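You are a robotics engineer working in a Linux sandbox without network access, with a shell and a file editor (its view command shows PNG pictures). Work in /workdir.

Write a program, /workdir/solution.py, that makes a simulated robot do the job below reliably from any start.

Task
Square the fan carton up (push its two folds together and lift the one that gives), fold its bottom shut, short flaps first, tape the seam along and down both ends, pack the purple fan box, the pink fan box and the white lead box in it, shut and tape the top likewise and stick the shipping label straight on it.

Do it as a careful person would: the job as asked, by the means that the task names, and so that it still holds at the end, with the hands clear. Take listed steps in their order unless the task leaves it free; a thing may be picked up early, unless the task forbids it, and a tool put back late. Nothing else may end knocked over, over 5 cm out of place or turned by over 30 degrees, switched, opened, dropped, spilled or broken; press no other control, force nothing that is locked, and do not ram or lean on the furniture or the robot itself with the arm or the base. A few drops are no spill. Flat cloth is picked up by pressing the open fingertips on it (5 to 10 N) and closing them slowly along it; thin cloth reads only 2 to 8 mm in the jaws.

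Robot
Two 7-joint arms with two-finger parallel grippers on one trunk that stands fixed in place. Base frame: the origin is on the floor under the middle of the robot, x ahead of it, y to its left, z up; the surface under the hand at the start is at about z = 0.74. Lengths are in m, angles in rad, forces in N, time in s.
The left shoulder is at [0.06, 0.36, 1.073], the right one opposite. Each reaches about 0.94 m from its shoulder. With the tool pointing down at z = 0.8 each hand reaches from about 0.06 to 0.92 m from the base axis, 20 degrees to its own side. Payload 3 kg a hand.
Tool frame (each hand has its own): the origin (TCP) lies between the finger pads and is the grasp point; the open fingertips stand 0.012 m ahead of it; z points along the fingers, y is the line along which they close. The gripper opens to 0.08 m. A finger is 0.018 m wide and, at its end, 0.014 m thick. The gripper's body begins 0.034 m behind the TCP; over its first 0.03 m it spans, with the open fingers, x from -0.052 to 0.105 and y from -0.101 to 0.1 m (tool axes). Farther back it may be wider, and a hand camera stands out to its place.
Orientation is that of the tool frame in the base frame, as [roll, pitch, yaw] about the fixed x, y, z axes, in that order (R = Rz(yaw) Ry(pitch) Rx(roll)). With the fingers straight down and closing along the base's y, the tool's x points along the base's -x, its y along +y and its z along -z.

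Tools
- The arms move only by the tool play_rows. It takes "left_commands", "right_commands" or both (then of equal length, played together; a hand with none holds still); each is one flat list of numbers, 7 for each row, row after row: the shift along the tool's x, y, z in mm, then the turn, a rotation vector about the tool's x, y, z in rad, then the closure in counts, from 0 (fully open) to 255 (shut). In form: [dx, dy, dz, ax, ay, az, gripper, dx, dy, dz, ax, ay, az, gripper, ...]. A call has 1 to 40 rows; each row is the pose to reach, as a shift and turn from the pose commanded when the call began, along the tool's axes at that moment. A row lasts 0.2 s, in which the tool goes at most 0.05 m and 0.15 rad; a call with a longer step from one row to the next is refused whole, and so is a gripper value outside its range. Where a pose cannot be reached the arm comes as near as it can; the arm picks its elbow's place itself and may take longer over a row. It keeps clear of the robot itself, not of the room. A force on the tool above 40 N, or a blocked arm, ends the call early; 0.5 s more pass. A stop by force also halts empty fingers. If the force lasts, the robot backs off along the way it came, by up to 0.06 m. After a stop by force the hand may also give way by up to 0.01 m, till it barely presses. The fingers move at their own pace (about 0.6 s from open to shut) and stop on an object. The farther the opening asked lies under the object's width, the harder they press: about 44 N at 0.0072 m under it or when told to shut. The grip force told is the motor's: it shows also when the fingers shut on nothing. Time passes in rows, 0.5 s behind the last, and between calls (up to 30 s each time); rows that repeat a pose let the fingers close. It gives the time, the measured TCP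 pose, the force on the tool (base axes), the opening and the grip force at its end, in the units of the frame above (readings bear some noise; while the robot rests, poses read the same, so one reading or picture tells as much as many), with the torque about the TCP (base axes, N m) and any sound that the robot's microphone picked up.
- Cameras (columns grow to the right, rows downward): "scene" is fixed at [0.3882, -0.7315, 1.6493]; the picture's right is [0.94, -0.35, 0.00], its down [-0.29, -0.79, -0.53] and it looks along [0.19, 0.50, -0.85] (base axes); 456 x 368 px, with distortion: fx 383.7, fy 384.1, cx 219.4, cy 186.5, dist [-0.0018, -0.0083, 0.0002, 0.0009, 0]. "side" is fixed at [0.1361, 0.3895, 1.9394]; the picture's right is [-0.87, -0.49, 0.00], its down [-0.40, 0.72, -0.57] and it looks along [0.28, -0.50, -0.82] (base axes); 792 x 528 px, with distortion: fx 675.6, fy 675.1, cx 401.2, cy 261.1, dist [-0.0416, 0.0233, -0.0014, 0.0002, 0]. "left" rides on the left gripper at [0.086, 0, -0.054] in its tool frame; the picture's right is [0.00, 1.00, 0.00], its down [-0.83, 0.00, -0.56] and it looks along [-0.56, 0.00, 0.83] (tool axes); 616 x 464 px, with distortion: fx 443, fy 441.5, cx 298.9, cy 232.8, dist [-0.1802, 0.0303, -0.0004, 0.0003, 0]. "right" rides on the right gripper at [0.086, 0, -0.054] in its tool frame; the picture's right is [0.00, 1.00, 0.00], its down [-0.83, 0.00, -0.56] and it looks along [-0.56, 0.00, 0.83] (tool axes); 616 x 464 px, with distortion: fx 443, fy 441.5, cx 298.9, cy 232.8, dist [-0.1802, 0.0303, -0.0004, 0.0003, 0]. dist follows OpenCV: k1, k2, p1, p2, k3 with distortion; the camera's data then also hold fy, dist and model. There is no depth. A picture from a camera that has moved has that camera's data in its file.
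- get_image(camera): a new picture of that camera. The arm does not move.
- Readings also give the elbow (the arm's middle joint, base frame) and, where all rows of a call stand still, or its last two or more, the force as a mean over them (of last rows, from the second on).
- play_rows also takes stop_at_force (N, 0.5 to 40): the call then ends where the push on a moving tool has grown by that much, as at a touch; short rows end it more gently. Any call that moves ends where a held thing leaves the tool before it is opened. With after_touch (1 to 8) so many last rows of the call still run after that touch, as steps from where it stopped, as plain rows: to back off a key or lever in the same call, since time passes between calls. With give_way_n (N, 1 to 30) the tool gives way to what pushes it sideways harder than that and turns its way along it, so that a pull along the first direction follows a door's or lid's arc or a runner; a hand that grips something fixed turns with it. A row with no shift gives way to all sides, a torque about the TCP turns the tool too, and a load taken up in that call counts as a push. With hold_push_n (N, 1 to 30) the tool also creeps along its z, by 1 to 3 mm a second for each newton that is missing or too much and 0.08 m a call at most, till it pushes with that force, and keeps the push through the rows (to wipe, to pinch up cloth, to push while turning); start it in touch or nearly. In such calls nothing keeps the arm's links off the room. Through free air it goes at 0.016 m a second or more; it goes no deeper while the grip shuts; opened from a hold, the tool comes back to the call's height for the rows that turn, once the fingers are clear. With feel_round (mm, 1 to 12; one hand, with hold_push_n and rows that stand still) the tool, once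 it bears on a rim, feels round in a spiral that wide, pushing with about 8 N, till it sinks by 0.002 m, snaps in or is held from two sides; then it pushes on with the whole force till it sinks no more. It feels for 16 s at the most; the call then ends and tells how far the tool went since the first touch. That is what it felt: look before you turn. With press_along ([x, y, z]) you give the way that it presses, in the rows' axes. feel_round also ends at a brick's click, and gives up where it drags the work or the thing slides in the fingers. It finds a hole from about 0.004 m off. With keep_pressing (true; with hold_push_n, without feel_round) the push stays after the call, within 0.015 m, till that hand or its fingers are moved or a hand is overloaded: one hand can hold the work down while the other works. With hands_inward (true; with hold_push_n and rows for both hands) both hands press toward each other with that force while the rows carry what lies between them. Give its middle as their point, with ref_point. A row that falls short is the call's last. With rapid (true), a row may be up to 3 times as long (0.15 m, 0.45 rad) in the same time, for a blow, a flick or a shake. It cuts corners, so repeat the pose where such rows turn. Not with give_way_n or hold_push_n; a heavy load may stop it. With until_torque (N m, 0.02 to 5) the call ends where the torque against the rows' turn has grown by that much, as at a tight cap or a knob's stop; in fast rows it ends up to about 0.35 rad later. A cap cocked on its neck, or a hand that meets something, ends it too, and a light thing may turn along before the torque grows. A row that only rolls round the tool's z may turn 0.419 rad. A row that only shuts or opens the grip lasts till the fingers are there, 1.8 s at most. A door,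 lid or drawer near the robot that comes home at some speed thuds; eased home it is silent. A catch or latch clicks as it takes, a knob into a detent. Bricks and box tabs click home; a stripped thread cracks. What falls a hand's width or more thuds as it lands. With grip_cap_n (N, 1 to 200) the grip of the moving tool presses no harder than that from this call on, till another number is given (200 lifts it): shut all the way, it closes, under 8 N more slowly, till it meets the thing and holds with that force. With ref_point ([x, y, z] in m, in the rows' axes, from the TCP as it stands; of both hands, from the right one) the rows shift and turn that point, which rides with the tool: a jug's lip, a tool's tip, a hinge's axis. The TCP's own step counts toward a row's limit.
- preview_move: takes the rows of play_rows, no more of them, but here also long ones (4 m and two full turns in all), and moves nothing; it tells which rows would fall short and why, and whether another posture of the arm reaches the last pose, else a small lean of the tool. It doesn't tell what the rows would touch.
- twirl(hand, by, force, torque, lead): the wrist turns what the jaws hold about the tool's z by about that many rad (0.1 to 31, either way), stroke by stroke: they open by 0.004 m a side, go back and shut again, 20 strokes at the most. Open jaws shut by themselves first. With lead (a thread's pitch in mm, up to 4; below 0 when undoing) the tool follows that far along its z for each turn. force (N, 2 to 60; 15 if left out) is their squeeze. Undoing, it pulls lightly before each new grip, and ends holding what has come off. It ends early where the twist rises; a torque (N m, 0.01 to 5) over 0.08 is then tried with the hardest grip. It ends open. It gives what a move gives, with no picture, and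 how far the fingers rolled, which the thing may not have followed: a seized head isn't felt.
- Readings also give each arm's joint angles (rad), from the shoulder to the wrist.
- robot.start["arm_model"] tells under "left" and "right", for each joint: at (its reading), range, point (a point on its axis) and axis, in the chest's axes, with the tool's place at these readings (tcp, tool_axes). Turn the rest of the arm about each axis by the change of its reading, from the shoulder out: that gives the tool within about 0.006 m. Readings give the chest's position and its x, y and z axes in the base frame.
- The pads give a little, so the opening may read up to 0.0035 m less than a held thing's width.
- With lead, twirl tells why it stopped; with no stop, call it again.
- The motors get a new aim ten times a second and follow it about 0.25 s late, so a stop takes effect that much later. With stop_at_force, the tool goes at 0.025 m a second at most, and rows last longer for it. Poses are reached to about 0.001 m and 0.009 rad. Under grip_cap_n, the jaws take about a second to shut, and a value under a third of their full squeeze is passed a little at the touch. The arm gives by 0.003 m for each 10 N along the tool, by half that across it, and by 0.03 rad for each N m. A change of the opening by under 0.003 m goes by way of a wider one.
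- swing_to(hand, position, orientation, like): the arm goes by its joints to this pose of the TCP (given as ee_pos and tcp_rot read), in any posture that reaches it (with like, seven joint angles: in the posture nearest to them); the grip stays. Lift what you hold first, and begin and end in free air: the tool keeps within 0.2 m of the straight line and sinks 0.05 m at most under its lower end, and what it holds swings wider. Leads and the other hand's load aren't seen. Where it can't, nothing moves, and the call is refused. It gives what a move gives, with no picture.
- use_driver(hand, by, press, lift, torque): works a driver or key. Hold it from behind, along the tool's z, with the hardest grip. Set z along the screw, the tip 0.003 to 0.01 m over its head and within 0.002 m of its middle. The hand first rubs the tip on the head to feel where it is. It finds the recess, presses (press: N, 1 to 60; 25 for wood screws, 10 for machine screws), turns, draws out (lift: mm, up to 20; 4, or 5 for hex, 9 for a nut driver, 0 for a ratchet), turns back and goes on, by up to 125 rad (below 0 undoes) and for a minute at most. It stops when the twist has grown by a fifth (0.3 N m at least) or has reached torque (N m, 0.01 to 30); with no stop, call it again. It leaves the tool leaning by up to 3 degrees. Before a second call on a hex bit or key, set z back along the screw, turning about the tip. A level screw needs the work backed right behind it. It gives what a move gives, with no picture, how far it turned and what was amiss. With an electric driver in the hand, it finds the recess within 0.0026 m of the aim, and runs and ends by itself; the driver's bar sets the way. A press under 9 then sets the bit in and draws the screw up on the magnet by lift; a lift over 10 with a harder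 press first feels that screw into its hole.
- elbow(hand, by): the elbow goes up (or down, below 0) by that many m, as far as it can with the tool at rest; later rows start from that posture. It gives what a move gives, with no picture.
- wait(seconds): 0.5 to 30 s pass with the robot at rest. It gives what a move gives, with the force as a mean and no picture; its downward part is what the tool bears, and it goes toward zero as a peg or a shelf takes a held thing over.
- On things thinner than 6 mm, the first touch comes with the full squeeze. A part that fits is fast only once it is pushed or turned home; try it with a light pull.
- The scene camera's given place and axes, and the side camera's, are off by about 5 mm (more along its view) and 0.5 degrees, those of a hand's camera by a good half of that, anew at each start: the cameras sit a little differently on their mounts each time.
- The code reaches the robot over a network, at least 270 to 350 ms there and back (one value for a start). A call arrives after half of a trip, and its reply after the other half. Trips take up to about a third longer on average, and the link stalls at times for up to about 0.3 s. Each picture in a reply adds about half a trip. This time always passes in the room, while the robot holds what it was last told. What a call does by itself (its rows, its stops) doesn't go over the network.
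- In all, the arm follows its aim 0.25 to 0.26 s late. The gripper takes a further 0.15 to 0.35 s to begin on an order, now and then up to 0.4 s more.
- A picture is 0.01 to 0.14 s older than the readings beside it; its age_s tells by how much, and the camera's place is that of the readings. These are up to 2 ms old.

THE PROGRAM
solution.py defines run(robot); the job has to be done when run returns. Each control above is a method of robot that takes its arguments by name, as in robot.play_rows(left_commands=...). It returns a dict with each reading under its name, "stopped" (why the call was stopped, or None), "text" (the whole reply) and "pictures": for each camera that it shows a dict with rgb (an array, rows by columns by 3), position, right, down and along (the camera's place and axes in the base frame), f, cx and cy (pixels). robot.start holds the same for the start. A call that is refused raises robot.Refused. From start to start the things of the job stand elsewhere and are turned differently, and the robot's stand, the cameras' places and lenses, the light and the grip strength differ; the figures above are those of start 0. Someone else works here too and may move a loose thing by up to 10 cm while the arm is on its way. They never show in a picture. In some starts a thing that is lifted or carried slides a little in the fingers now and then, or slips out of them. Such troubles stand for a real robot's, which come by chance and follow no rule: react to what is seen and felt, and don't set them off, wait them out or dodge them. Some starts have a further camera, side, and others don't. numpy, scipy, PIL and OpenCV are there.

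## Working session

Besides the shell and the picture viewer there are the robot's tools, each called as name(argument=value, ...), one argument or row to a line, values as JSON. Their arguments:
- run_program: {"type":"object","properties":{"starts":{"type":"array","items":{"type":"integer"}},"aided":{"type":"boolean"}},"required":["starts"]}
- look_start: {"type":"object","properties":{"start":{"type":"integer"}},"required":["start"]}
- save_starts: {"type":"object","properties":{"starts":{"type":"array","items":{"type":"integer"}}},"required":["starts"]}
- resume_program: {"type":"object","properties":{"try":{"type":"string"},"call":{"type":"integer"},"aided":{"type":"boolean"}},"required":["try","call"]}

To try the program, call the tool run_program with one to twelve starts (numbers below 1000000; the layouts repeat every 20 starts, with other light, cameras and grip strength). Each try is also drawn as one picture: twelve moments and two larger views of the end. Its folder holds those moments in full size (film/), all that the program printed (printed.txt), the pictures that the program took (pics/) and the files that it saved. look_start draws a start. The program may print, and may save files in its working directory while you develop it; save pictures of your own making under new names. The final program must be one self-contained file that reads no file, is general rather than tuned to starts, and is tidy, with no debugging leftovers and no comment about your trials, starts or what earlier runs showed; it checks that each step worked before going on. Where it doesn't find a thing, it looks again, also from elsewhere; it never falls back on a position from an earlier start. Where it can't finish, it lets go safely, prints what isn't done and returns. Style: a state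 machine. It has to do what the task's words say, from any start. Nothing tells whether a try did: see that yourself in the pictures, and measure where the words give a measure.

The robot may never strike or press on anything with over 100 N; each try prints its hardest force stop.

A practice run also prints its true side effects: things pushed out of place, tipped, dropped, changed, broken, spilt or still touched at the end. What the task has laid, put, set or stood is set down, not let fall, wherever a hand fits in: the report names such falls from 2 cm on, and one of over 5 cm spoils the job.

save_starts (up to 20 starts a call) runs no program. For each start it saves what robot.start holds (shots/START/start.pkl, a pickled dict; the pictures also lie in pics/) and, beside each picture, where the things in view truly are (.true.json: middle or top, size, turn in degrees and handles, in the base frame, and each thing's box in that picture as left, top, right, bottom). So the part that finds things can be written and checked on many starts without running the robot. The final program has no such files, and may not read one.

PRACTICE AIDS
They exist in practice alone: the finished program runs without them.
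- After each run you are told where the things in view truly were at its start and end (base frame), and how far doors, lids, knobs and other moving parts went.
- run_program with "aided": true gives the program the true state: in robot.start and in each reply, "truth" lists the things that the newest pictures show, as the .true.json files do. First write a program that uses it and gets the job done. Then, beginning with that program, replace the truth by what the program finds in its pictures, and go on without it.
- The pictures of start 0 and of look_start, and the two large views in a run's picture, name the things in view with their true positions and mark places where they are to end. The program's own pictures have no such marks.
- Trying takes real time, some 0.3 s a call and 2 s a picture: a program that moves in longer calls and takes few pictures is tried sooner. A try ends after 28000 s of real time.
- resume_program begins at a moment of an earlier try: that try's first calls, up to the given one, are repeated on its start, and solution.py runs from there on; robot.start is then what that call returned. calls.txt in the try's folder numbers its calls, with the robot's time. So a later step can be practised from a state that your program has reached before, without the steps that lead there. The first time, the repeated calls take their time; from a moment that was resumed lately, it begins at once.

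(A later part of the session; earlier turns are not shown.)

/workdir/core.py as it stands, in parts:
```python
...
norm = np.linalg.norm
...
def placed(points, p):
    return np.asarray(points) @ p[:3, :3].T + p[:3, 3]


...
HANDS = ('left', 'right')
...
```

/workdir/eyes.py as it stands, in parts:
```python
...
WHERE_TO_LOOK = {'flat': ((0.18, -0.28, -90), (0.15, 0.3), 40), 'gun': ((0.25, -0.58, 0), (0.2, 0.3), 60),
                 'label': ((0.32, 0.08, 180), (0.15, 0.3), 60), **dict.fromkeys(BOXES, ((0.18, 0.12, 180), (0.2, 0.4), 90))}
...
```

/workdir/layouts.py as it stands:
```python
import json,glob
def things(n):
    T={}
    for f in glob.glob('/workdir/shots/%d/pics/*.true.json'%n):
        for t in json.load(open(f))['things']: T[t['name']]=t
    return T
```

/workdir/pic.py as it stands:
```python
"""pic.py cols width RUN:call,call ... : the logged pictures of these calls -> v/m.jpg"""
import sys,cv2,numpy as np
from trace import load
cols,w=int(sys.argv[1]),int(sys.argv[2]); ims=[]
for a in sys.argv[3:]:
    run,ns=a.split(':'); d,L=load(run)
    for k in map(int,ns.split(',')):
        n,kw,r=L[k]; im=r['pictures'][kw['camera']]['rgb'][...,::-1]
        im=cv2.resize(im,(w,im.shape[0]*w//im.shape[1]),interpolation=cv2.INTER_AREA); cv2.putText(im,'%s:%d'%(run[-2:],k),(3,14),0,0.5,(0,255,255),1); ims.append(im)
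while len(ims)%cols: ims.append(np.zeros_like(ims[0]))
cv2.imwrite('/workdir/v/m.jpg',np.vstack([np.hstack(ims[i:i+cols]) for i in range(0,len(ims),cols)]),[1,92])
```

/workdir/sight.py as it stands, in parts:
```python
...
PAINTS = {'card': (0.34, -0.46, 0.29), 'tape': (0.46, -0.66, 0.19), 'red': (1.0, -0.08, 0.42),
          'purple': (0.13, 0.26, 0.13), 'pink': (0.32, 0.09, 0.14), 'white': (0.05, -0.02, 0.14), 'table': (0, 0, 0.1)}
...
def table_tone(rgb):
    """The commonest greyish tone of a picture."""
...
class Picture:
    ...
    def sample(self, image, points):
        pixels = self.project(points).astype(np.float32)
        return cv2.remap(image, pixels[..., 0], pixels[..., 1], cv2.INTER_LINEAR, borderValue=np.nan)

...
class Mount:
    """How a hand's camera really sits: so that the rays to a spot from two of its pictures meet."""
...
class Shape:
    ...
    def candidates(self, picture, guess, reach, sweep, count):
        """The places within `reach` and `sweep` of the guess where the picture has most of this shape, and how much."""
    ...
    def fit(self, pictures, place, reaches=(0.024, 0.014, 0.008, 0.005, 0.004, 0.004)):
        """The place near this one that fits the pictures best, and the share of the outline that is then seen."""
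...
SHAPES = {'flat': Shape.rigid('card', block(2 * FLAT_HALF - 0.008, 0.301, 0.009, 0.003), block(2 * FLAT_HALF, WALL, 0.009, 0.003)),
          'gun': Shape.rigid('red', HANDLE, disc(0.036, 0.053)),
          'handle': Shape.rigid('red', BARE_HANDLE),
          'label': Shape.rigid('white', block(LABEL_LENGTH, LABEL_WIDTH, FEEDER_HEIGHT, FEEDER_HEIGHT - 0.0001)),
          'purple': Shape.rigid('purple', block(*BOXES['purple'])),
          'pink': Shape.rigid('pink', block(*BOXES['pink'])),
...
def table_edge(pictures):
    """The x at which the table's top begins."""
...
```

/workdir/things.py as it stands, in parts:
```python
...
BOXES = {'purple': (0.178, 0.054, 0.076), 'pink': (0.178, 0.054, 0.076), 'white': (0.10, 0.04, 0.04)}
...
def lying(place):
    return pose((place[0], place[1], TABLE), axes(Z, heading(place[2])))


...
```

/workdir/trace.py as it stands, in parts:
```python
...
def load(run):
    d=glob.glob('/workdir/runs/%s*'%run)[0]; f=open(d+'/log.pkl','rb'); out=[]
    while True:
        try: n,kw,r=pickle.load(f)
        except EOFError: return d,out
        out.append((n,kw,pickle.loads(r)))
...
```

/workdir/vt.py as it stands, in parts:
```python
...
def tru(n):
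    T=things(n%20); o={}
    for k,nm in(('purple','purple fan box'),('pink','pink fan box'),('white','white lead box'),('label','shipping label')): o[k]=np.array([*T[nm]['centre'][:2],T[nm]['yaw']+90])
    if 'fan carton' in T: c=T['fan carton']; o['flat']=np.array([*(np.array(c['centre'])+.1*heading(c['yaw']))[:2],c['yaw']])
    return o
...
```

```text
truly, at the end (base frame, m): fan carton middle [0.504, -0.048, 0.792], turned 22.0 degrees; purple fan box middle [0.631, -0.109, 0.785], turned 23.0 degrees; fan carton inside top [0.542, -0.143, 0.748], turned 22.0 degrees; pink fan box middle [0.462, -0.174, 0.785], turned 23.0 degrees; white lead box middle [0.545, -0.141, 0.763], turned 24.0 degrees; shipping label middle [0.52, -0.1, 0.845], turned -66.0 degrees; fan carton back top flap middle [0.567, -0.188, 0.843], turned to 89.6 degrees (shut 90.0, open 0.0); fan carton front top flap middle [0.523, -0.095, 0.843], turned to 90.1 degrees (shut 90.0, open 0.0); fan carton left top flap middle [0.479, -0.167, 0.839], turned to 89.8 degrees (shut 90.0, open 0.0); fan carton right top flap middle [0.612, -0.116, 0.839], turned to 89.8 degrees (shut 90.0, open 0.0); fan carton back wall middle [0.586, -0.235, 0.792], turned to 91.8 degrees (shut 90.0, open 0.0); fan carton left wall middle [0.432, -0.188, 0.792], turned to 88.2 degrees (shut 90.0, open 0.0)
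truly, parts that move: fan carton back wall turns from 90 (shut) to 0 (open) degrees: 178 at the start, 45 to 178 on the way, 91.8 at the end; fan carton back top flap turns from 90 (shut) to 0 (open) degrees: 0 at the start, -17.2 to 90.2 on the way, 89.6 at the end; fan carton right wall turns from 90 (shut) to 0 (open) degrees: 2 at the start, 2 to 135 on the way, 88.2 at the end; fan carton right top flap turns from 90 (shut) to 0 (open) degrees: -0 at the start, -0 to 95.4 on the way, 89.8 at the end; fan carton back bottom flap turns from 90 (shut) to 0 (open) degrees: 0 at the start, -18.4 to 90.2 on the way, 90 at the end; fan carton right bottom flap turns from 90 (shut) to 0 (open) degrees: -0 at the start, -0 to 94.2 on the way, 89.8 at the end; fan carton left wall turns from 90 (shut) to 0 (open) degrees: 2 at the start, 2 to 135 on the way, 88.2 at the end; fan carton front top flap turns from 90 (shut) to 0 (open) degrees: 0 at the start, -1 to 90.2 on the way, 90.1 at the end
#36   survey failed: not found: pink
#76   survey failed: not found: pink
#116   survey failed: not found: pink
#156   survey failed: not found: pink
#269    pivot -0.2
#340    taped True
#401    inside True
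#431    inside True
#453    inside True
#521    pivot -0.7
#594    taped True
#652    label_on 0.7748708458781266
#652 All done.

start 111: the program ran to its end; ended at 1179 s after 495 calls; force stops 0; side effects: none; picture: runs/052_start111/film.png
truly, at the start (base frame, m): fan carton middle [0.496, -0.134, 0.742], turned -73.0 degrees; purple fan box middle [0.485, 0.164, 0.778], turned 102.0 degrees; fan carton inside top [0.454, -0.147, 0.843], turned -73.0 degrees; pink fan box middle [0.56, 0.289, 0.778], turned 89.0 degrees; white lead box middle [0.457, 0.057, 0.76], turned -85.0 degrees; shipping label middle [0.693, 0.118, 0.815], turned -127.0 degrees; fan carton back wall middle [0.554, -0.326, 0.753], turned to 178.0 degrees (shut 90.0, open 0.0); fan carton back top flap middle [0.651, -0.297, 0.753], turned to 0.0 degrees (shut 90.0, open 0.0); fan carton right wall middle [0.559, -0.345, 0.745], turned to 2.0 degrees (shut 90.0, open 0.0); fan carton right top flap middle [0.653, -0.317, 0.745], turned to -0.0 degrees (shut 90.0, open 0.0); fan carton back bottom flap middle [0.457, -0.355, 0.753], turned to 0.0 degrees (shut 90.0, open 0.0); fan carton right bottom flap middle [0.466, -0.373, 0.745], turned to -0.0 degrees (shut 90.0, open 0.0); fan carton left wall middle [0.491, -0.115, 0.749], turned to 2.0 degrees (shut 90.0, open 0.0); fan carton front top flap middle [0.594, -0.105, 0.742], turned to 0.0 degrees (shut 90.0, open 0.0); fan carton left top flap middle [0.584, -0.087, 0.749], turned to 0.0 degrees (shut 90.0, open 0.0); fan carton front bottom flap middle [0.399, -0.163, 0.742], turned to 0.0 degrees (shut 90.0, open 0.0)
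truly, at the end (base frame, m): fan carton middle [0.478, -0.018, 0.792], turned 0.0 degrees; purple fan box middle [0.569, -0.117, 0.785], turned -177.0 degrees; fan carton inside top [0.478, -0.119, 0.748], turned 0.0 degrees; pink fan box middle [0.393, -0.121, 0.785], turned -179.0 degrees; white lead box middle [0.48, -0.12, 0.763], turned 1.0 degrees; shipping label middle [0.471, -0.07, 0.845], turned -90.0 degrees; fan carton back top flap middle [0.484, -0.17, 0.843], turned to 89.6 degrees (shut 90.0, open 0.0); fan carton front top flap middle [0.478, -0.068, 0.843], turned to 90.0 degrees (shut 90.0, open 0.0); fan carton left top flap middle [0.41, -0.118, 0.839], turned to 89.8 degrees (shut 90.0, open 0.0); fan carton right top flap middle [0.552, -0.121, 0.839], turned to 89.8 degrees (shut 90.0, open 0.0); fan carton back wall middle [0.484, -0.221, 0.792], turned to 91.7 degrees (shut 90.0, open 0.0); fan carton left wall middle [0.359, -0.12, 0.792], turned to 88.3 degrees (shut 90.0, open 0.0)
truly, parts that move: fan carton back wall turns from 90 (shut) to 0 (open) degrees: 178 at the start, 45 to 178 on the way, 91.7 at the end; fan carton back top flap turns from 90 (shut) to 0 (open) degrees: 0 at the start, -17.7 to 90.2 on the way, 89.6 at the end; fan carton right wall turns from 90 (shut) to 0 (open) degrees: 2 at the start, 2 to 135 on the way, 88.3 at the end; fan carton right top flap turns from 90 (shut) to 0 (open) degrees: -0 at the start, -0 to 96.3 on the way, 89.8 at the end; fan carton back bottom flap turns from 90 (shut) to 0 (open) degrees: 0 at the start, -16.5 to 90.2 on the way, 90 at the end; fan carton right bottom flap turns from 90 (shut) to 0 (open) degrees: -0 at the start, -0 to 94.7 on the way, 89.8 at the end; fan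 carton left wall turns from 90 (shut) to 0 (open) degrees: 2 at the start, 2 to 135 on the way, 88.3 at the end; fan carton front top flap turns from 90 (shut) to 0 (open) degrees: 0 at the start, -0.5 to 90.2 on the way, 90 at the end
#107    pivot -0.6
#175    taped True
#236    inside True
#266    inside True
#288    inside True
#356    pivot -0.8
#425    taped True
#495    label_on 0.7188033416706219
#495 All done.

start 6: the program ran to its end; ended at 713 s after 322 calls; force stops 6, the hardest at 48 N; side effects: none; picture: runs/052_start6/film.png
truly, at the start (base frame, m): fan carton middle [0.466, -0.114, 0.742], turned -80.0 degrees; purple fan box middle [0.504, 0.168, 0.778], turned -97.0 degrees; fan carton inside top [0.422, -0.122, 0.843], turned -80.0 degrees; pink fan box middle [0.569, 0.271, 0.778], turned 77.0 degrees; white lead box middle [0.448, 0.082, 0.76], turned -79.0 degrees; shipping label middle [0.679, 0.138, 0.815], turned -103.0 degrees; fan carton back top flap middle [0.601, -0.292, 0.753], turned to 0.0 degrees (shut 90.0, open 0.0); label feeder middle [0.704, 0.132, 0.777], turned -103.0 degrees; leaflet middle [0.853, -0.303, 0.873], turned -93.0 degrees; fan carton back wall middle [0.502, -0.31, 0.753], turned to 178.0 degrees (shut 90.0, open 0.0); fan carton front top flap middle [0.566, -0.096, 0.742], turned to 0.0 degrees (shut 90.0, open 0.0); fan carton left top flap middle [0.558, -0.077, 0.749], turned to 0.0 degrees (shut 90.0, open 0.0); new impeller middle [0.523, 0.465, 0.752], turned -90.0 degrees; fan carton left wall middle [0.462, -0.094, 0.749], turned to 2.0 degrees (shut 90.0, open 0.0); red scrap tray middle [0.648, 0.425, 0.755], turned -90.0 degrees; fan carton back bottom flap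 middle [0.402, -0.328, 0.753], turned to 0.0 degrees (shut 90.0, open 0.0)
truly, at the end (base frame, m): fan carton middle [0.466, -0.114, 0.742], turned -80.0 degrees; purple fan box middle [0.504, 0.168, 0.778], turned -97.0 degrees; fan carton inside top [0.422, -0.122, 0.843], turned -80.0 degrees; pink fan box middle [0.569, 0.271, 0.778], turned 77.0 degrees; white lead box middle [0.448, 0.082, 0.76], turned -79.0 degrees; shipping label middle [0.679, 0.138, 0.815], turned -103.0 degrees; new impeller middle [0.523, 0.465, 0.752], turned -90.0 degrees; red scrap tray middle [0.648, 0.425, 0.755], turned -90.0 degrees; broken impeller middle [0.443, 0.545, 0.752], turned -90.0 degrees
truly, parts that move: fan carton back top flap turns from 90 (shut) to 0 (open) degrees: 0 at the start, 0 to 0 on the way, 0 at the end; fan carton back wall turns from 90 (shut) to 0 (open) degrees: 178 at the start, 178 to 178 on the way, 178 at the end; fan carton front top flap turns from 90 (shut) to 0 (open) degrees: 0 at the start, 0 to 0 on the way, 0 at the end; fan carton left top flap turns from 90 (shut) to 0 (open) degrees: 0 at the start, 0 to 0 on the way, 0 at the end; fan carton left wall turns from 90 (shut) to 0 (open) degrees: 2 at the start, 2 to 2 on the way, 2 at the end; fan carton back bottom flap turns from 90 (shut) to 0 (open) degrees: 0 at the start, 0 to 0 on the way, 0 at the end; fan carton right wall turns from 90 (shut) to 0 (open) degrees: 2 at the start, 2 to 2 on the way, 2 at the end; fan carton right bottom flap turns from 90 (shut) to 0 (open) degrees: -0 at the start, -0 to -0 on the way, -0 at the end
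6   dropping failed: not found: gun
#134    gun_attitude on edge
#138   recover_gun failed: a move was cut short: stopped in row 12 (right hand): the force on the tool passed its limit at 40 N (the readings are from after the stop); the commanded pose is now the measured one
#138 recover None [  0.8652  -0.6224 131.5298] [0.794, -0.579, 0.789] 141.0 90
#154    gun_attitude on edge
#158   recover_gun failed: a move was cut short: stopped in row 12 (right hand): the force on the tool passed its limit at 40 N (the readings are from after the stop); the commanded pose is now the measured one
#158 recover None [  0.8679  -0.6229 129.2504] [0.794, -0.579, 0.789] 141.0 90
#174    gun_attitude on edge
#178 recover recover_gun [  0.8683  -0.6234 129.199 ] [0.795, -0.577, 0.789] 143.0 90
#186    gun_attitude on edge
#190 recover recover_gun [  0.8956  -0.646  140.9106] [0.74, -0.658, 0.767] 174.0 176
#190 --- on_edge
#206   on_edge failed: not found: gun
#214    gun_attitude overturned
#217   recover_gun failed: a move was cut short: out of reach
#217 recover None [  0.8323  -0.6822 171.7522] [0.74, -0.658, 0.767] 174.0 176
#225    gun_attitude overturned
#228   recover_gun failed: a move was cut short: out of reach
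#228 recover None [  0.8323  -0.6823 171.6745] [0.74, -0.658, 0.767] 174.0 176
#236    gun_attitude overturned
#239   recover_gun failed: a move was cut short: out of reach
#239 recover None [  0.8324  -0.6821 171.589 ] [0.74, -0.658, 0.767] 174.0 176
#247    gun_attitude overturned
#250   recover_gun failed: a move was cut short: out of reach
#250 recover None [  0.8322  -0.6823 171.5449] [0.74, -0.658, 0.767] 174.0 176
#254 --- dropping
#270   dropping failed: not found: gun
#278    gun_attitude overturned
#281   recover_gun failed: a move was cut short: out of reach
#281 recover None [  0.8318  -0.6823 171.7684] [0.74, -0.658, 0.767] 174.0 176
#289    gun_attitude overturned
#292   recover_gun failed: a move was cut short: out of reach
#292 recover None [  0.8323  -0.6826 171.7603] [0.74, -0.658, 0.767] 174.0 176
#300    gun_attitude overturned
#303   recover_gun failed: a move was cut short: out of reach
#303 recover None [  0.8326  -0.6825 171.8911] [0.74, -0.658, 0.767] 174.0 176
#311    gun_attitude overturned
#314   recover_gun failed: a move was cut short: out of reach
#314 recover None [  0.8321  -0.6822 171.8138] [0.74, -0.658, 0.767] 174.0 176
#322    gun_attitude overturned
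#322 overturned [ 0.5948 -0.5177 -4.6968] [ 0.5948 -0.5174 -4.1388]
```

```bash
cd /workdir && python3 pic.py 2 616 052_start118:5,6,11,12 2>&1 | tail -3; python3 trace.py 052_start118 1 14 p | cut -c1-100
```

```text
1 prepare(**{hand: [p] for hand, p i| L F1,0,0 g80 R F0,0,0 g80 |  c609,-168,742/-99/0 
2 swing prepare(**{hand: [p] for hand, p i| R F0,-0,0 g80 
3 swing prepare(**{hand: [p] for hand, p i| L F0,0,0 g80 
4 prepare(**{hand: [p] for hand, p i| L F0,-1,0 g80 R F-1,0,0 g80 
5 pic left
6 pic right
7 prepare(**{hand: [p] for hand, p i| L F1,-0,0 g80 R F0,0,-0 g80 
8 swing prepare(**{hand: [p] for hand, p i| R F-0,1,-0 g80 
9 swing prepare(**{hand: [p] for hand, p i| L F0,-1,0 g80 
10 prepare(**{hand: [p] for hand, p i| L F-0,0,0 g80 R F-0,-1,0 g80 
11 pic left
12 pic right
13 prepare(**{hand: [p] for hand, p i| L F1,-1,-1 g80 R F1,1,1 g80 
14 swing prepare(**{hand: [p] for hand, p i| R F-1,-1,-0 g80 
```

View /workdir/v/m.jpg

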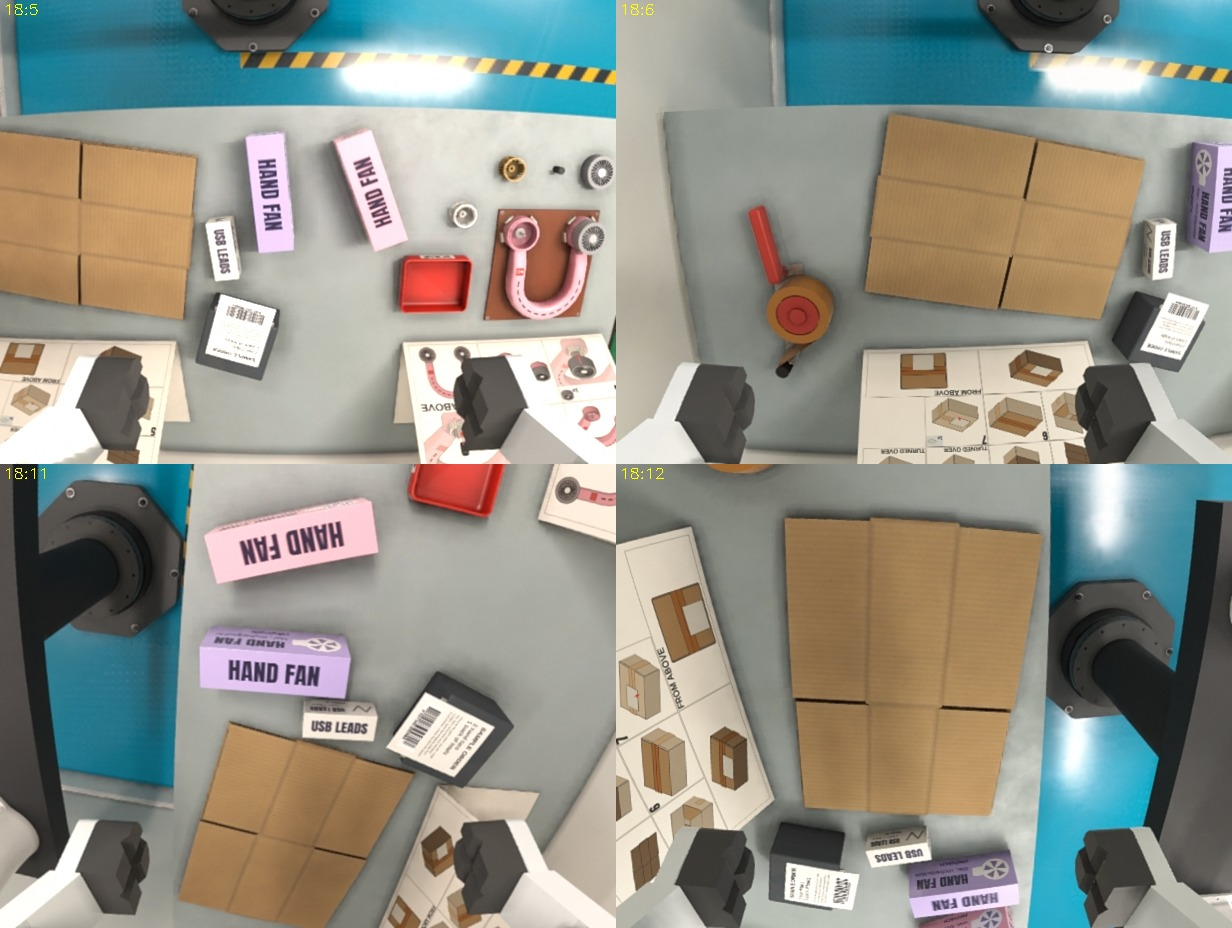

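```bash
cd /workdir && cat t_box.py; cat finds.py
```

```text
exec(open('vt.py').read())
N=dict(purple='purple fan box',pink='pink fan box',white='white lead box')
G=dict(GLOSSY)
for run in sys.argv[1:]:
    d,L=load(run); P=pics(run); idx=[i for i,(n,kw,r) in enumerate(L) if n=='get_image' and kw['camera'] in HANDS]
    f=open(d+'/finds.pkl','rb'); o=[]; cnt=0
    while True:
        try: n,fn,name,g,(pl,s),T=pickle.load(f)
        except EOFError: break
        if name not in('pink','purple') or N[name] not in T: continue
        cnt+=1
        if cnt>7: break
        t=np.array([*T[N[name]]['centre'][:2],T[N[name]]['yaw']+90]); k=idx.index(n)
        ps,a=(P[:2],((0.2,0.4),90)) if n<14 else ([P[k]],(0.13,40))
        r=[]
        for gl in({},G):
            GLOSSY=gl; p,s=SHAPES[name].find(ps,g,*a); r.append('%s %.2f'%(err(p,t),s))
        print(run[-7:],n,name,*r)
"""finds.py RUN : every Shape.find against the truth"""
import sys,glob,pickle,numpy as np
exec(open('/workdir/core.py').read())
np.set_printoptions(precision=1,suppress=True,linewidth=200)
def true_carton(T):
    f=T.get('fan carton'); 
    if not f: return None
    u=heading(f['yaw']); c=np.array(f['centre']); w=T.get('fan carton inside')
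    L,R,B=(T.get('fan carton %s wall'%k) for k in('left','right','back'))
    if w: m=np.array(w.get('centre',w.get('top')))
    elif L and R: m=(np.array(L['centre'])+R['centre'])/2
    else: return None
    if B: m=(c+B['centre'])/2
    return np.array([m[0],m[1],f['yaw'],L['now'] if L else 90])
N=dict(purple='purple fan box',pink='pink fan box',white='white lead box',label='shipping label')
for d in sorted(glob.glob('/workdir/runs/%s*'%sys.argv[1])):
    f=open(d+'/finds.pkl','rb'); o=[]
    while True:
        try: n,fn,name,g,(pl,s),T=pickle.load(f)
        except EOFError: break
        t=None
        if name in N and N[name] in T: t=np.array([*T[N[name]]['centre'][:2],T[N[name]]['yaw']+90])
        if name=='flat' and 'fan carton' in T: c=T['fan carton']; t=np.array([*(np.array(c['centre'])+.1*heading(c['yaw']))[:2],c['yaw']])
        if name=='gun' and 'red tape gun' in T: c=T['red tape gun']; t=np.array([*(np.array(c['centre'])+.035*heading(c['yaw'])+.009*heading(c['yaw']+90))[:2],c['yaw']])
        if name=='carton': t=true_carton(T)
        if n<8 and len(sys.argv)<3: continue
        e='none' if pl is None else '?' if t is None else '%.0f,%.0f,%.0f'%(*(pl[:2]-t[:2])*1000,wrap(pl[2]-t[2],180))
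        if name=='carton' and pl is not None: e+=' k%.0f/%.0f'%(pl[3],t[3] if t is not None else 0)+(' guess%.0f,%.0f,%.0f'%(*(g[:2]-t[:2])*1000,wrap(g[2]-t[2],180)) if t is not None else '')
        o.append('#%d %s %s s%.2f'%(n,name,e,s))
    print(d[-8:],' | '.join(o))
```

```bash
cd /workdir && cat vt.py; cat > margins.py <<'EOF'
import sys,glob,pickle,numpy as np
from collections import defaultdict
D=defaultdict(list)
for run in sys.argv[1:]:
  for d in sorted(glob.glob('/workdir/runs/%s*'%run)):
    f=open(d+'/finds.pkl','rb')
    while True:
        try: n,fn,name,g,(pl,s),T=pickle.load(f)
        except EOFError: break
        key=(fn if fn!='spot' else name)+('/survey' if n<14 else '')
        D[key].append((s,d.split('_')[0][-2:]+'/'+d.split('start')[-1],n))
for k,v in sorted(D.items()):
    v.sort(); print(k,len(v),'median %.2f'%v[len(v)//2][0],' '.join('%.2f(%s#%d)'%x for x in v[:9]))
EOF
python3 margins.py 050 051 052
```

```text
import glob,sys,time,pickle,os
for f in('core.py','things.py','sight.py','layouts.py'): exec(open(f).read())
from trace import load
np.set_printoptions(precision=1,suppress=True,linewidth=200)
def pics(run):
    d,L=load(run); grey={}; M={h:Mount() for h in HANDS}; out=[]; last=L[0][2]
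    for n,kw,r in L:
        if n=='get_image':
            c=kw['camera']
            if c not in HANDS: continue
            p=r['pictures'][c]; grey.setdefault(c,table_tone(p['rgb'])); P=Picture(p,M[c],grey[c],last[c+'_finger_gap']); len(M[c].views)<7 and M[c].learn(P); P.rgb=p['rgb']; P.cam=c; P.where=kw['where']; out.append(P)
        elif isinstance(r,dict): last=r
    return out
def draw(P,items):
    im=P.rgb[...,::-1].copy(); im[P.free==0]//=2
    for sh,pl in items:
        if pl is None: continue
        c=sh.parts(pl); w,nn=P.outline(c)
        for q in P.project(w@np.vstack(c)):
            if abs(q).max()<3000: cv2.circle(im,tuple(q.round().astype(int)),1,(0,255,0),-1)
    return im
def sheet(ims,cols,w,name='a'):
    ims=[cv2.resize(i,(w,w*464//616),interpolation=cv2.INTER_AREA) for i in ims]
    while len(ims)%cols: ims.append(ims[0]*0)
    cv2.imwrite('v/%s.jpg'%name,np.vstack([np.hstack(ims[i:i+cols]) for i in range(0,len(ims),cols)]),[1,92])
def tru(n):
    T=things(n%20); o={}
    for k,nm in(('purple','purple fan box'),('pink','pink fan box'),('white','white lead box'),('label','shipping label')): o[k]=np.array([*T[nm]['centre'][:2],T[nm]['yaw']+90])
    if 'fan carton' in T: c=T['fan carton']; o['flat']=np.array([*(np.array(c['centre'])+.1*heading(c['yaw']))[:2],c['yaw']])
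    return o
SH=SHAPES
def err(pl,t): return 'none' if pl is None else '%s'%np.array([*(pl[:2]-t[:2])*1000,wrap(pl[2]-t[2],180)]) if t is not None else '(%.3f %.3f %.1f)'%tuple(pl[:3])
carton 468 median 0.91 0.45(50/41#65) 0.47(51/119#88) 0.48(51/108#53) 0.49(52/101#52) 0.50(51/115#40) 0.51(51/106#39) 0.51(52/111#39) 0.51(52/104#39) 0.52(50/58#332)
flat 102 median 0.87 0.37(50/37#53) 0.37(52/117#42) 0.38(52/114#39) 0.39(50/31#39) 0.39(51/112#53) 0.40(52/111#39) 0.41(50/41#65) 0.41(50/29#51) 0.41(52/109#39)
flat/survey 36 median 0.97 0.94(51/119#12) 0.94(52/119#12) 0.94(52/101#12) 0.94(51/103#12) 0.95(52/6#12) 0.96(50/6#12) 0.96(50/41#12) 0.96(50/37#12) 0.97(52/117#12)
gun 171 median 0.90 0.00(52/6#114) 0.00(52/6#194) 0.00(52/6#206) 0.00(52/6#258) 0.00(52/6#270) 0.00(52/6#247) 0.00(52/6#214) 0.00(52/6#300) 0.00(52/6#278)
gun/survey 36 median 0.89 0.84(52/101#12) 0.85(50/6#12) 0.85(52/6#12) 0.85(51/106#12) 0.87(50/41#12) 0.87(50/47#12) 0.87(52/107#12) 0.87(52/116#12) 0.88(52/117#12)
handle 28 median 0.63 0.01(52/6#182) 0.20(52/6#54) 0.20(52/6#74) 0.24(52/6#166) 0.34(52/6#146) 0.39(52/6#94) 0.43(52/6#150) 0.47(52/6#78) 0.49(52/6#58)
label 42 median 0.96 0.91(52/118#172) 0.92(52/118#52) 0.92(52/116#451) 0.93(52/118#92) 0.93(52/118#132) 0.94(50/27#425) 0.94(52/109#450) 0.94(52/118#601) 0.95(52/114#473)
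label/survey 36 median 0.96 0.93(52/118#12) 0.94(52/104#12) 0.94(50/27#12) 0.94(51/115#12) 0.95(52/107#12) 0.95(51/103#12) 0.95(52/116#12) 0.95(50/6#12) 0.95(52/6#12)
label_on 31 median 0.96 0.00(51/119#528) 0.93(52/118#652) 0.95(52/109#497) 0.95(52/116#499) 0.95(50/41#503) 0.95(50/31#530) 0.95(51/103#521) 0.95(51/112#509) 0.95(52/111#495)
overturned gun 39 median 0.74 0.49(50/29#294) 0.52(50/29#302) 0.57(50/29#309) 0.64(50/29#573) 0.65(50/29#611) 0.65(50/29#703) 0.66(50/29#286) 0.66(50/29#749) 0.66(50/29#325)
pink 61 median 0.95 0.49(52/118#76) 0.49(52/118#36) 0.50(52/118#116) 0.53(52/118#144) 0.55(52/118#64) 0.55(52/118#24) 0.55(52/118#104) 0.58(52/118#52) 0.58(52/118#92)
pink/survey 36 median 0.91 0.58(52/118#12) 0.79(50/27#12) 0.85(52/101#12) 0.85(50/47#12) 0.85(52/107#12) 0.86(51/106#12) 0.87(50/41#12) 0.88(52/6#12) 0.88(50/6#12)
purple 48 median 0.95 0.88(50/44#286) 0.91(51/109#90) 0.91(51/109#189) 0.92(51/109#129) 0.93(51/109#169) 0.93(50/38#208) 0.93(50/35#298) 0.93(50/31#215) 0.93(51/109#51)
purple/survey 36 median 0.95 0.88(51/100#12) 0.90(51/103#12) 0.93(52/116#12) 0.93(51/112#12) 0.93(50/29#12) 0.94(52/109#12) 0.94(51/106#12) 0.94(51/109#12) 0.94(52/101#12)
seam 64 median 0.63 0.53(50/41#115) 0.54(50/41#347) 0.54(52/101#354) 0.54(52/119#357) 0.55(52/104#370) 0.55(52/114#365) 0.55(51/119#425) 0.56(52/107#89) 0.56(50/44#411)
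white 51 median 0.91 0.76(51/109#169) 0.81(51/109#189) 0.83(51/109#129) 0.85(51/109#90) 0.85(52/118#172) 0.89(50/44#346) 0.89(50/29#479) 0.89(52/110#318) 0.89(51/100#279)
white/survey 36 median 0.93 0.90(51/109#12) 0.90(52/101#12) 0.90(52/109#12) 0.91(52/119#12) 0.91(51/119#12) 0.91(50/41#12) 0.91(50/47#12) 0.91(52/117#12) 0.92(52/107#12)
```

```bash
cd /workdir && export OMP_NUM_THREADS=1 OPENBLAS_NUM_THREADS=1 && cat > t_pink.py <<'EOF'
exec(open('vt.py').read())
def firstpics(run,k=4):
    d,L=load(run); grey={}; M={h:Mount() for h in HANDS}; out=[]; last=L[0][2]
    for n,kw,r in L:
        if n=='get_image':
            c=kw['camera']; p=r['pictures'][c]; grey.setdefault(c,table_tone(p['rgb'])); P=Picture(p,M[c],grey[c],last[c+'_finger_gap']); P.rgb=p['rgb']; P.cam=c; P.grey=grey[c]; out.append(P)
            if len(out)==k: break
        elif isinstance(r,dict): last=r
    return out
if __name__=='__main__':
  np.set_printoptions(precision=2)
  for d in sorted(glob.glob('runs/05[0-2]_*')):
    run=os.path.basename(d); n=int(run.split('start')[1]); 
    if run=='051_start10' : continue
    P=firstpics(run+'/',3) if 0 else firstpics(run,3); T=tru(n); o=''
    for name in('pink','purple','white'):
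      L,W,H=BOXES[name]
      pts=placed([[x*L,y*W,H] for x in(-.44,-.4,.4,.44) for y in(-.3,0,.3)],lying(T[name]))[None]
      for p in P[:1]+(P[2:] if name=='pink' else []):
        t=np.nanmedian(p.sample(p.tone,pts)[0],axis=0); o+=' %s%s'%(name[:2],t)
        if name=='pink': o+='%s'%np.nanmedian(p.sample(p.rgb.astype(np.float32),pts)[0],axis=0).astype(int)
    print(run[1:3],n,o,'g%d'%np.exp(P[0].grey[2]))
EOF
python3 t_pink.py 2>/dev/null
```

```text
50 27  pi[0.13 0.08 0.27][255 229 236] pi[0.3  0.09 0.07][249 188 195] pu[0.13 0.28 0.12] wh[ 0.05 -0.02  0.34] g179
50 29  pi[0.35 0.09 0.18][229 167 178] pi[0.35 0.1  0.18][229 167 178] pu[0.14 0.28 0.1 ] wh[ 0.06 -0.03  0.37] g143
50 31  pi[0.35 0.09 0.21][216 164 182] pi[0.35 0.1  0.17][208 159 176] pu[0.14 0.27 0.16] wh[ 0.07 -0.03  0.46] g137
50 35  pi[0.31 0.1  0.21][251 181 180] pi[0.32 0.1  0.17][243 173 172] pu[0.13 0.28 0.13] wh[ 0.05 -0.02  0.39] g149
50 37  pi[0.35 0.09 0.17][236 177 196] pi[0.35 0.09 0.24][251 189 209] pu[0.14 0.27 0.12] wh[ 0.06 -0.03  0.26] g152
50 38  pi[0.31 0.09 0.21][254 197 215] pi[0.32 0.09 0.2 ][254 194 212] pu[0.13 0.27 0.14] wh[ 0.06 -0.03  0.4 ] g162
50 41  pi[0.32 0.09 0.2 ][228 171 187] pi[0.35 0.05 0.04][208  75  83] pu[0.13 0.27 0.13] wh[ 0.05 -0.03  0.35] g144
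50 44  pi[0.3  0.09 0.31][237 180 187] pi[0.34 0.05 0.15][248  90  94] pu[0.13 0.28 0.1 ] wh[ 0.06 -0.02  0.47] g135
50 47  pi[0.26 0.08 0.24][230 176 181] pi[0.32 0.1  0.28][254 183 191] pu[0.13 0.28 0.1 ] wh[ 0.05 -0.02  0.08] g141
50 54  pi[0.33 0.1  0.1 ][235 163 164] pi[0.24 0.1  0.26][254 192 194] pu[0.13 0.29 0.01] wh[ 0.05 -0.01  0.19] g150
50 58  pi[0.33 0.09 0.21][234 170 181] pi[0.34 0.1  0.16][223 162 172] pu[0.14 0.28 0.14] wh[ 0.06 -0.02  0.4 ] g142
50 6  pi[0.33 0.1  0.2 ][250 186 200] pi[0.34 0.1  0.1 ][230 168 182] pu[0.14 0.28 0.16] wh[ 0.05 -0.02  0.44] g155
51 100  pi[0.36 0.09 0.17][217 166 179] pi[0.36 0.1  0.19][224 170 182] pu[0.14 0.28 0.08] wh[ 0.06 -0.02  0.29] g144
51 102  pi[0.34 0.1  0.18][222 160 170] pi[0.35 0.09 0.27][246 175 187] pu[0.14 0.27 0.11] wh[ 0.06 -0.03  0.32] g137
51 103  pi[0.36 0.1  0.15][228 164 170] pi[0.35 0.1  0.11][216 157 163] pu[0.13 0.28 0.07] wh[ 0.06 -0.03  0.36] g144
51 105  pi[0.35 0.1  0.14][208 150 158] pi[0.35 0.1  0.29][241 175 186] pu[0.14 0.29 0.01] wh[ 0.06 -0.02  0.26] g134
51 106  pi[0.32 0.09 0.19][238 179 192] pi[0.33 0.09 0.24][248 187 202] pu[0.14 0.27 0.14] wh[ 0.05 -0.02  0.42] g151
51 108  pi[0.35 0.1  0.22][236 166 167] pi[0.36 0.11 0.28][252 177 178] pu[0.13 0.29 0.1 ] wh[ 0.06 -0.02  0.34] g137
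51 109  pi[0.35 0.1  0.19][234 166 173] pi[0.36 0.1  0.17][232 162 170] pu[0.13 0.28 0.11] wh[ 0.05 -0.02  0.18] g141
51 112  pi[0.33 0.09 0.21][222 164 176] pi[0.33 0.1  0.25][232 171 185] pu[0.14 0.27 0.04] wh[ 0.06 -0.03  0.35] g137
51 113  pi[0.34 0.1  0.19][244 176 180] pi[0.34 0.1  0.13][231 165 170] pu[0.14 0.28 0.06] wh[ 0.05 -0.02  0.36] g149
51 114  pi[0.35 0.09 0.16][195 148 156] pi[0.36 0.1  0.2 ][206 153 162] pu[0.14 0.28 0.04] wh[ 0.06 -0.03  0.29] g128
51 115  pi[0.35 0.1  0.2 ][233 167 182] pi[0.34 0.1  0.29][253 183 200] pu[0.13 0.28 0.1 ] wh[ 0.06 -0.03  0.38] g139
51 119  pi[0.33 0.07 0.14][247 178 190] pi[0.32 0.05 0.08][253  90  96] pu[ 0.12  0.28 -0.01] wh[ 0.05 -0.01  0.18] g158
52 101  pi[0.28 0.09 0.23][232 180 194] pi[0.32 0.05 0.1 ][237  88  96] pu[0.13 0.27 0.12] wh[ 0.05 -0.03  0.29] g146
52 104  pi[0.16 0.07 0.28][247 221 225] pi[0.23 0.04 0.11][250 103 108] pu[0.13 0.27 0.01] wh[0.04 0.01 0.33] g170
52 107  pi[0.31 0.09 0.31][229 169 175] pi[0.35 0.1  0.14][202 142 149] pu[0.13 0.28 0.17] wh[ 0.06 -0.01  0.4 ] g127
52 109  pi[0.35 0.1  0.19][235 166 173] pi[0.36 0.1  0.17][231 162 169] pu[0.13 0.28 0.11] wh[ 0.05 -0.01  0.15] g140
52 110  pi[0.3  0.09 0.18][254 196 212] pi[0.33 0.1  0.14][252 187 204] pu[0.14 0.27 0.13] wh[ 0.05 -0.03  0.35] g167
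52 111  pi[0.33 0.09 0.2 ][248 187 206] pi[0.33 0.09 0.18][243 183 201] pu[0.14 0.27 0.15] wh[ 0.06 -0.03  0.4 ] g156
52 114  pi[0.35 0.1  0.16][195 148 156] pi[0.36 0.1  0.2 ][207 153 163] pu[0.14 0.28 0.05] wh[ 0.06 -0.03  0.29] g128
52 116  pi[0.31 0.09 0.17][232 179 188] pi[0.33 0.1  0.04][210 157 166] pu[0.14 0.27 0.09] wh[ 0.06 -0.01  0.34] g155
52 117  pi[0.34 0.09 0.15][222 161 168] pi[0.34 0.1  0.16][224 163 171] pu[0.14 0.28 0.09] wh[ 0.06 -0.03  0.29] g142
52 118  pi[0.07 0.09 0.19][254 235 244] pi[0.18 0.09 0.08][254 210 218] pu[0.14 0.2  0.12] wh[-0.    0.05  0.26] g198
52 119  pi[0.33 0.07 0.14][247 178 190] pi[0.32 0.05 0.08][252  90  96] pu[ 0.12  0.28 -0.01] wh[ 0.05 -0.02  0.18] g158
52 6  pi[0.33 0.1  0.2 ][251 186 200] pi[0.34 0.1  0.11][230 169 183] pu[0.14 0.28 0.16] wh[ 0.05 -0.02  0.44] g155
```

```bash
cd /workdir && export OMP_NUM_THREADS=1 OPENBLAS_NUM_THREADS=1 && cat > t_pink2.py <<'EOF'
__name__='x'; exec(open('t_pink.py').read()); exec(open('eyes.py').read())
old=Picture.likeness
def variant(floor,shrink):
    def likeness(self,paint):
        if paint not in('pink','purple'): return old(self,paint)
        red,blue,spread=PAINTS[paint]
        most=np.log(259)-self.tone[...,2:]-self.grey[2]-self.grey[:2]
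        t=np.array([red,blue]); e=np.clip(most,t*floor,t)
        sp=spread*(norm(e,axis=2)/norm(t))**shrink
        alike=1/(1+(norm(self.tone[...,:2]-e,axis=2)/sp)**6)
        return np.where(self.free>0,alike,np.nan).astype(np.float32)
    return likeness
def rank(name,pictures,guess,reach,sweep,t):
    good=bad=0; e=None
    for p in pictures:
        for place,match in SHAPES[name].candidates(p,np.array(guess,float),np.array(reach),sweep,4):
            place,seen=SHAPES[name].fit([p],place); s=np.sqrt(seen*match)
            if norm(place[:2]-t[:2])<.02:
                if s>good: good,e=s,norm(place[:2]-t[:2])*1000
            else: bad=max(bad,s)
    return '%.2f/%.2f(%s)'%(good,bad,'%.0f'%e if e is not None else '-')
for run in sys.argv[1:]:
    n=int(run.split('start')[1]); P=firstpics(run,4); T=tru(n); edge=table_edge(P[:2]); o=run
    for name in('pink','purple'):
      (x,y,d),reach,sweep=WHERE_TO_LOOK[name]
      for ps in (P[:1],P[2:3]):
        o+='\n   %s'%name
        for f in (old,variant(.2,0),variant(.2,.3),variant(.2,.5)):
            Picture.likeness=f; o+=' '+rank(name,ps,(edge+x,y,d),reach,sweep,T[name])
    print(o)
EOF
python3 t_pink2.py 052_start118 050_start27 052_start104 052_start110 050_start47 052_start101 2>&1 | tail -40
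```

```text
052_start118
   pink 0.00/0.42(-) 0.91/0.87(6) 0.90/0.71(6) 0.91/0.36(6)
   pink 0.67/0.46(5) 0.83/0.43(5) 0.83/0.00(5) 0.83/0.00(5)
   purple 0.92/0.00(7) 0.92/0.65(7) 0.92/0.64(7) 0.92/0.64(7)
   purple 0.95/0.00(3) 0.95/0.00(3) 0.95/0.00(3) 0.95/0.00(3)
050_start27
   pink 0.77/0.29(2) 0.84/0.57(1) 0.85/0.58(1) 0.85/0.58(1)
   pink 0.88/0.00(1) 0.88/0.37(1) 0.88/0.35(1) 0.88/0.00(1)
   purple 0.97/0.44(0) 0.97/0.65(0) 0.97/0.63(0) 0.97/0.62(0)
   purple 0.91/0.00(2) 0.91/0.46(2) 0.91/0.45(2) 0.91/0.49(2)
052_start104
   pink 0.94/0.00(4) 0.94/0.00(4) 0.94/0.00(4) 0.94/0.00(4)
   pink 0.95/0.00(3) 0.94/0.00(3) 0.94/0.00(3) 0.94/0.00(3)
   purple 0.96/0.00(7) 0.96/0.45(7) 0.96/0.58(7) 0.96/0.00(7)
   purple 0.98/0.00(4) 0.98/0.50(4) 0.98/0.51(4) 0.98/0.51(4)
052_start110
   pink 0.93/0.47(4) 0.93/0.48(4) 0.93/0.49(4) 0.93/0.49(4)
   pink 0.84/0.00(2) 0.84/0.52(3) 0.84/0.00(3) 0.84/0.00(3)
   purple 0.96/0.39(5) 0.96/0.47(5) 0.96/0.38(5) 0.96/0.44(5)
   purple 0.93/0.00(2) 0.92/0.51(2) 0.93/0.00(2) 0.93/0.00(2)
050_start47
   pink 0.85/0.58(7) 0.85/0.62(8) 0.86/0.62(8) 0.86/0.62(8)
   pink 0.87/0.38(5) 0.87/0.42(5) 0.87/0.51(5) 0.87/0.51(5)
   purple 0.99/0.57(7) 0.99/0.57(7) 0.99/0.57(7) 0.99/0.57(7)
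   purple 0.91/0.00(5) 0.91/0.00(5) 0.91/0.00(5) 0.91/0.00(5)
052_start101
   pink 0.85/0.27(4) 0.85/0.00(3) 0.85/0.00(3) 0.85/0.00(3)
   pink 0.77/0.43(2) 0.77/0.41(2) 0.77/0.47(2) 0.77/0.47(2)
   purple 0.94/0.73(4) 0.94/0.73(4) 0.94/0.73(4) 0.94/0.73(4)
   purple 0.89/0.00(2) 0.89/0.00(2) 0.89/0.00(2) 0.89/0.00(2)
```

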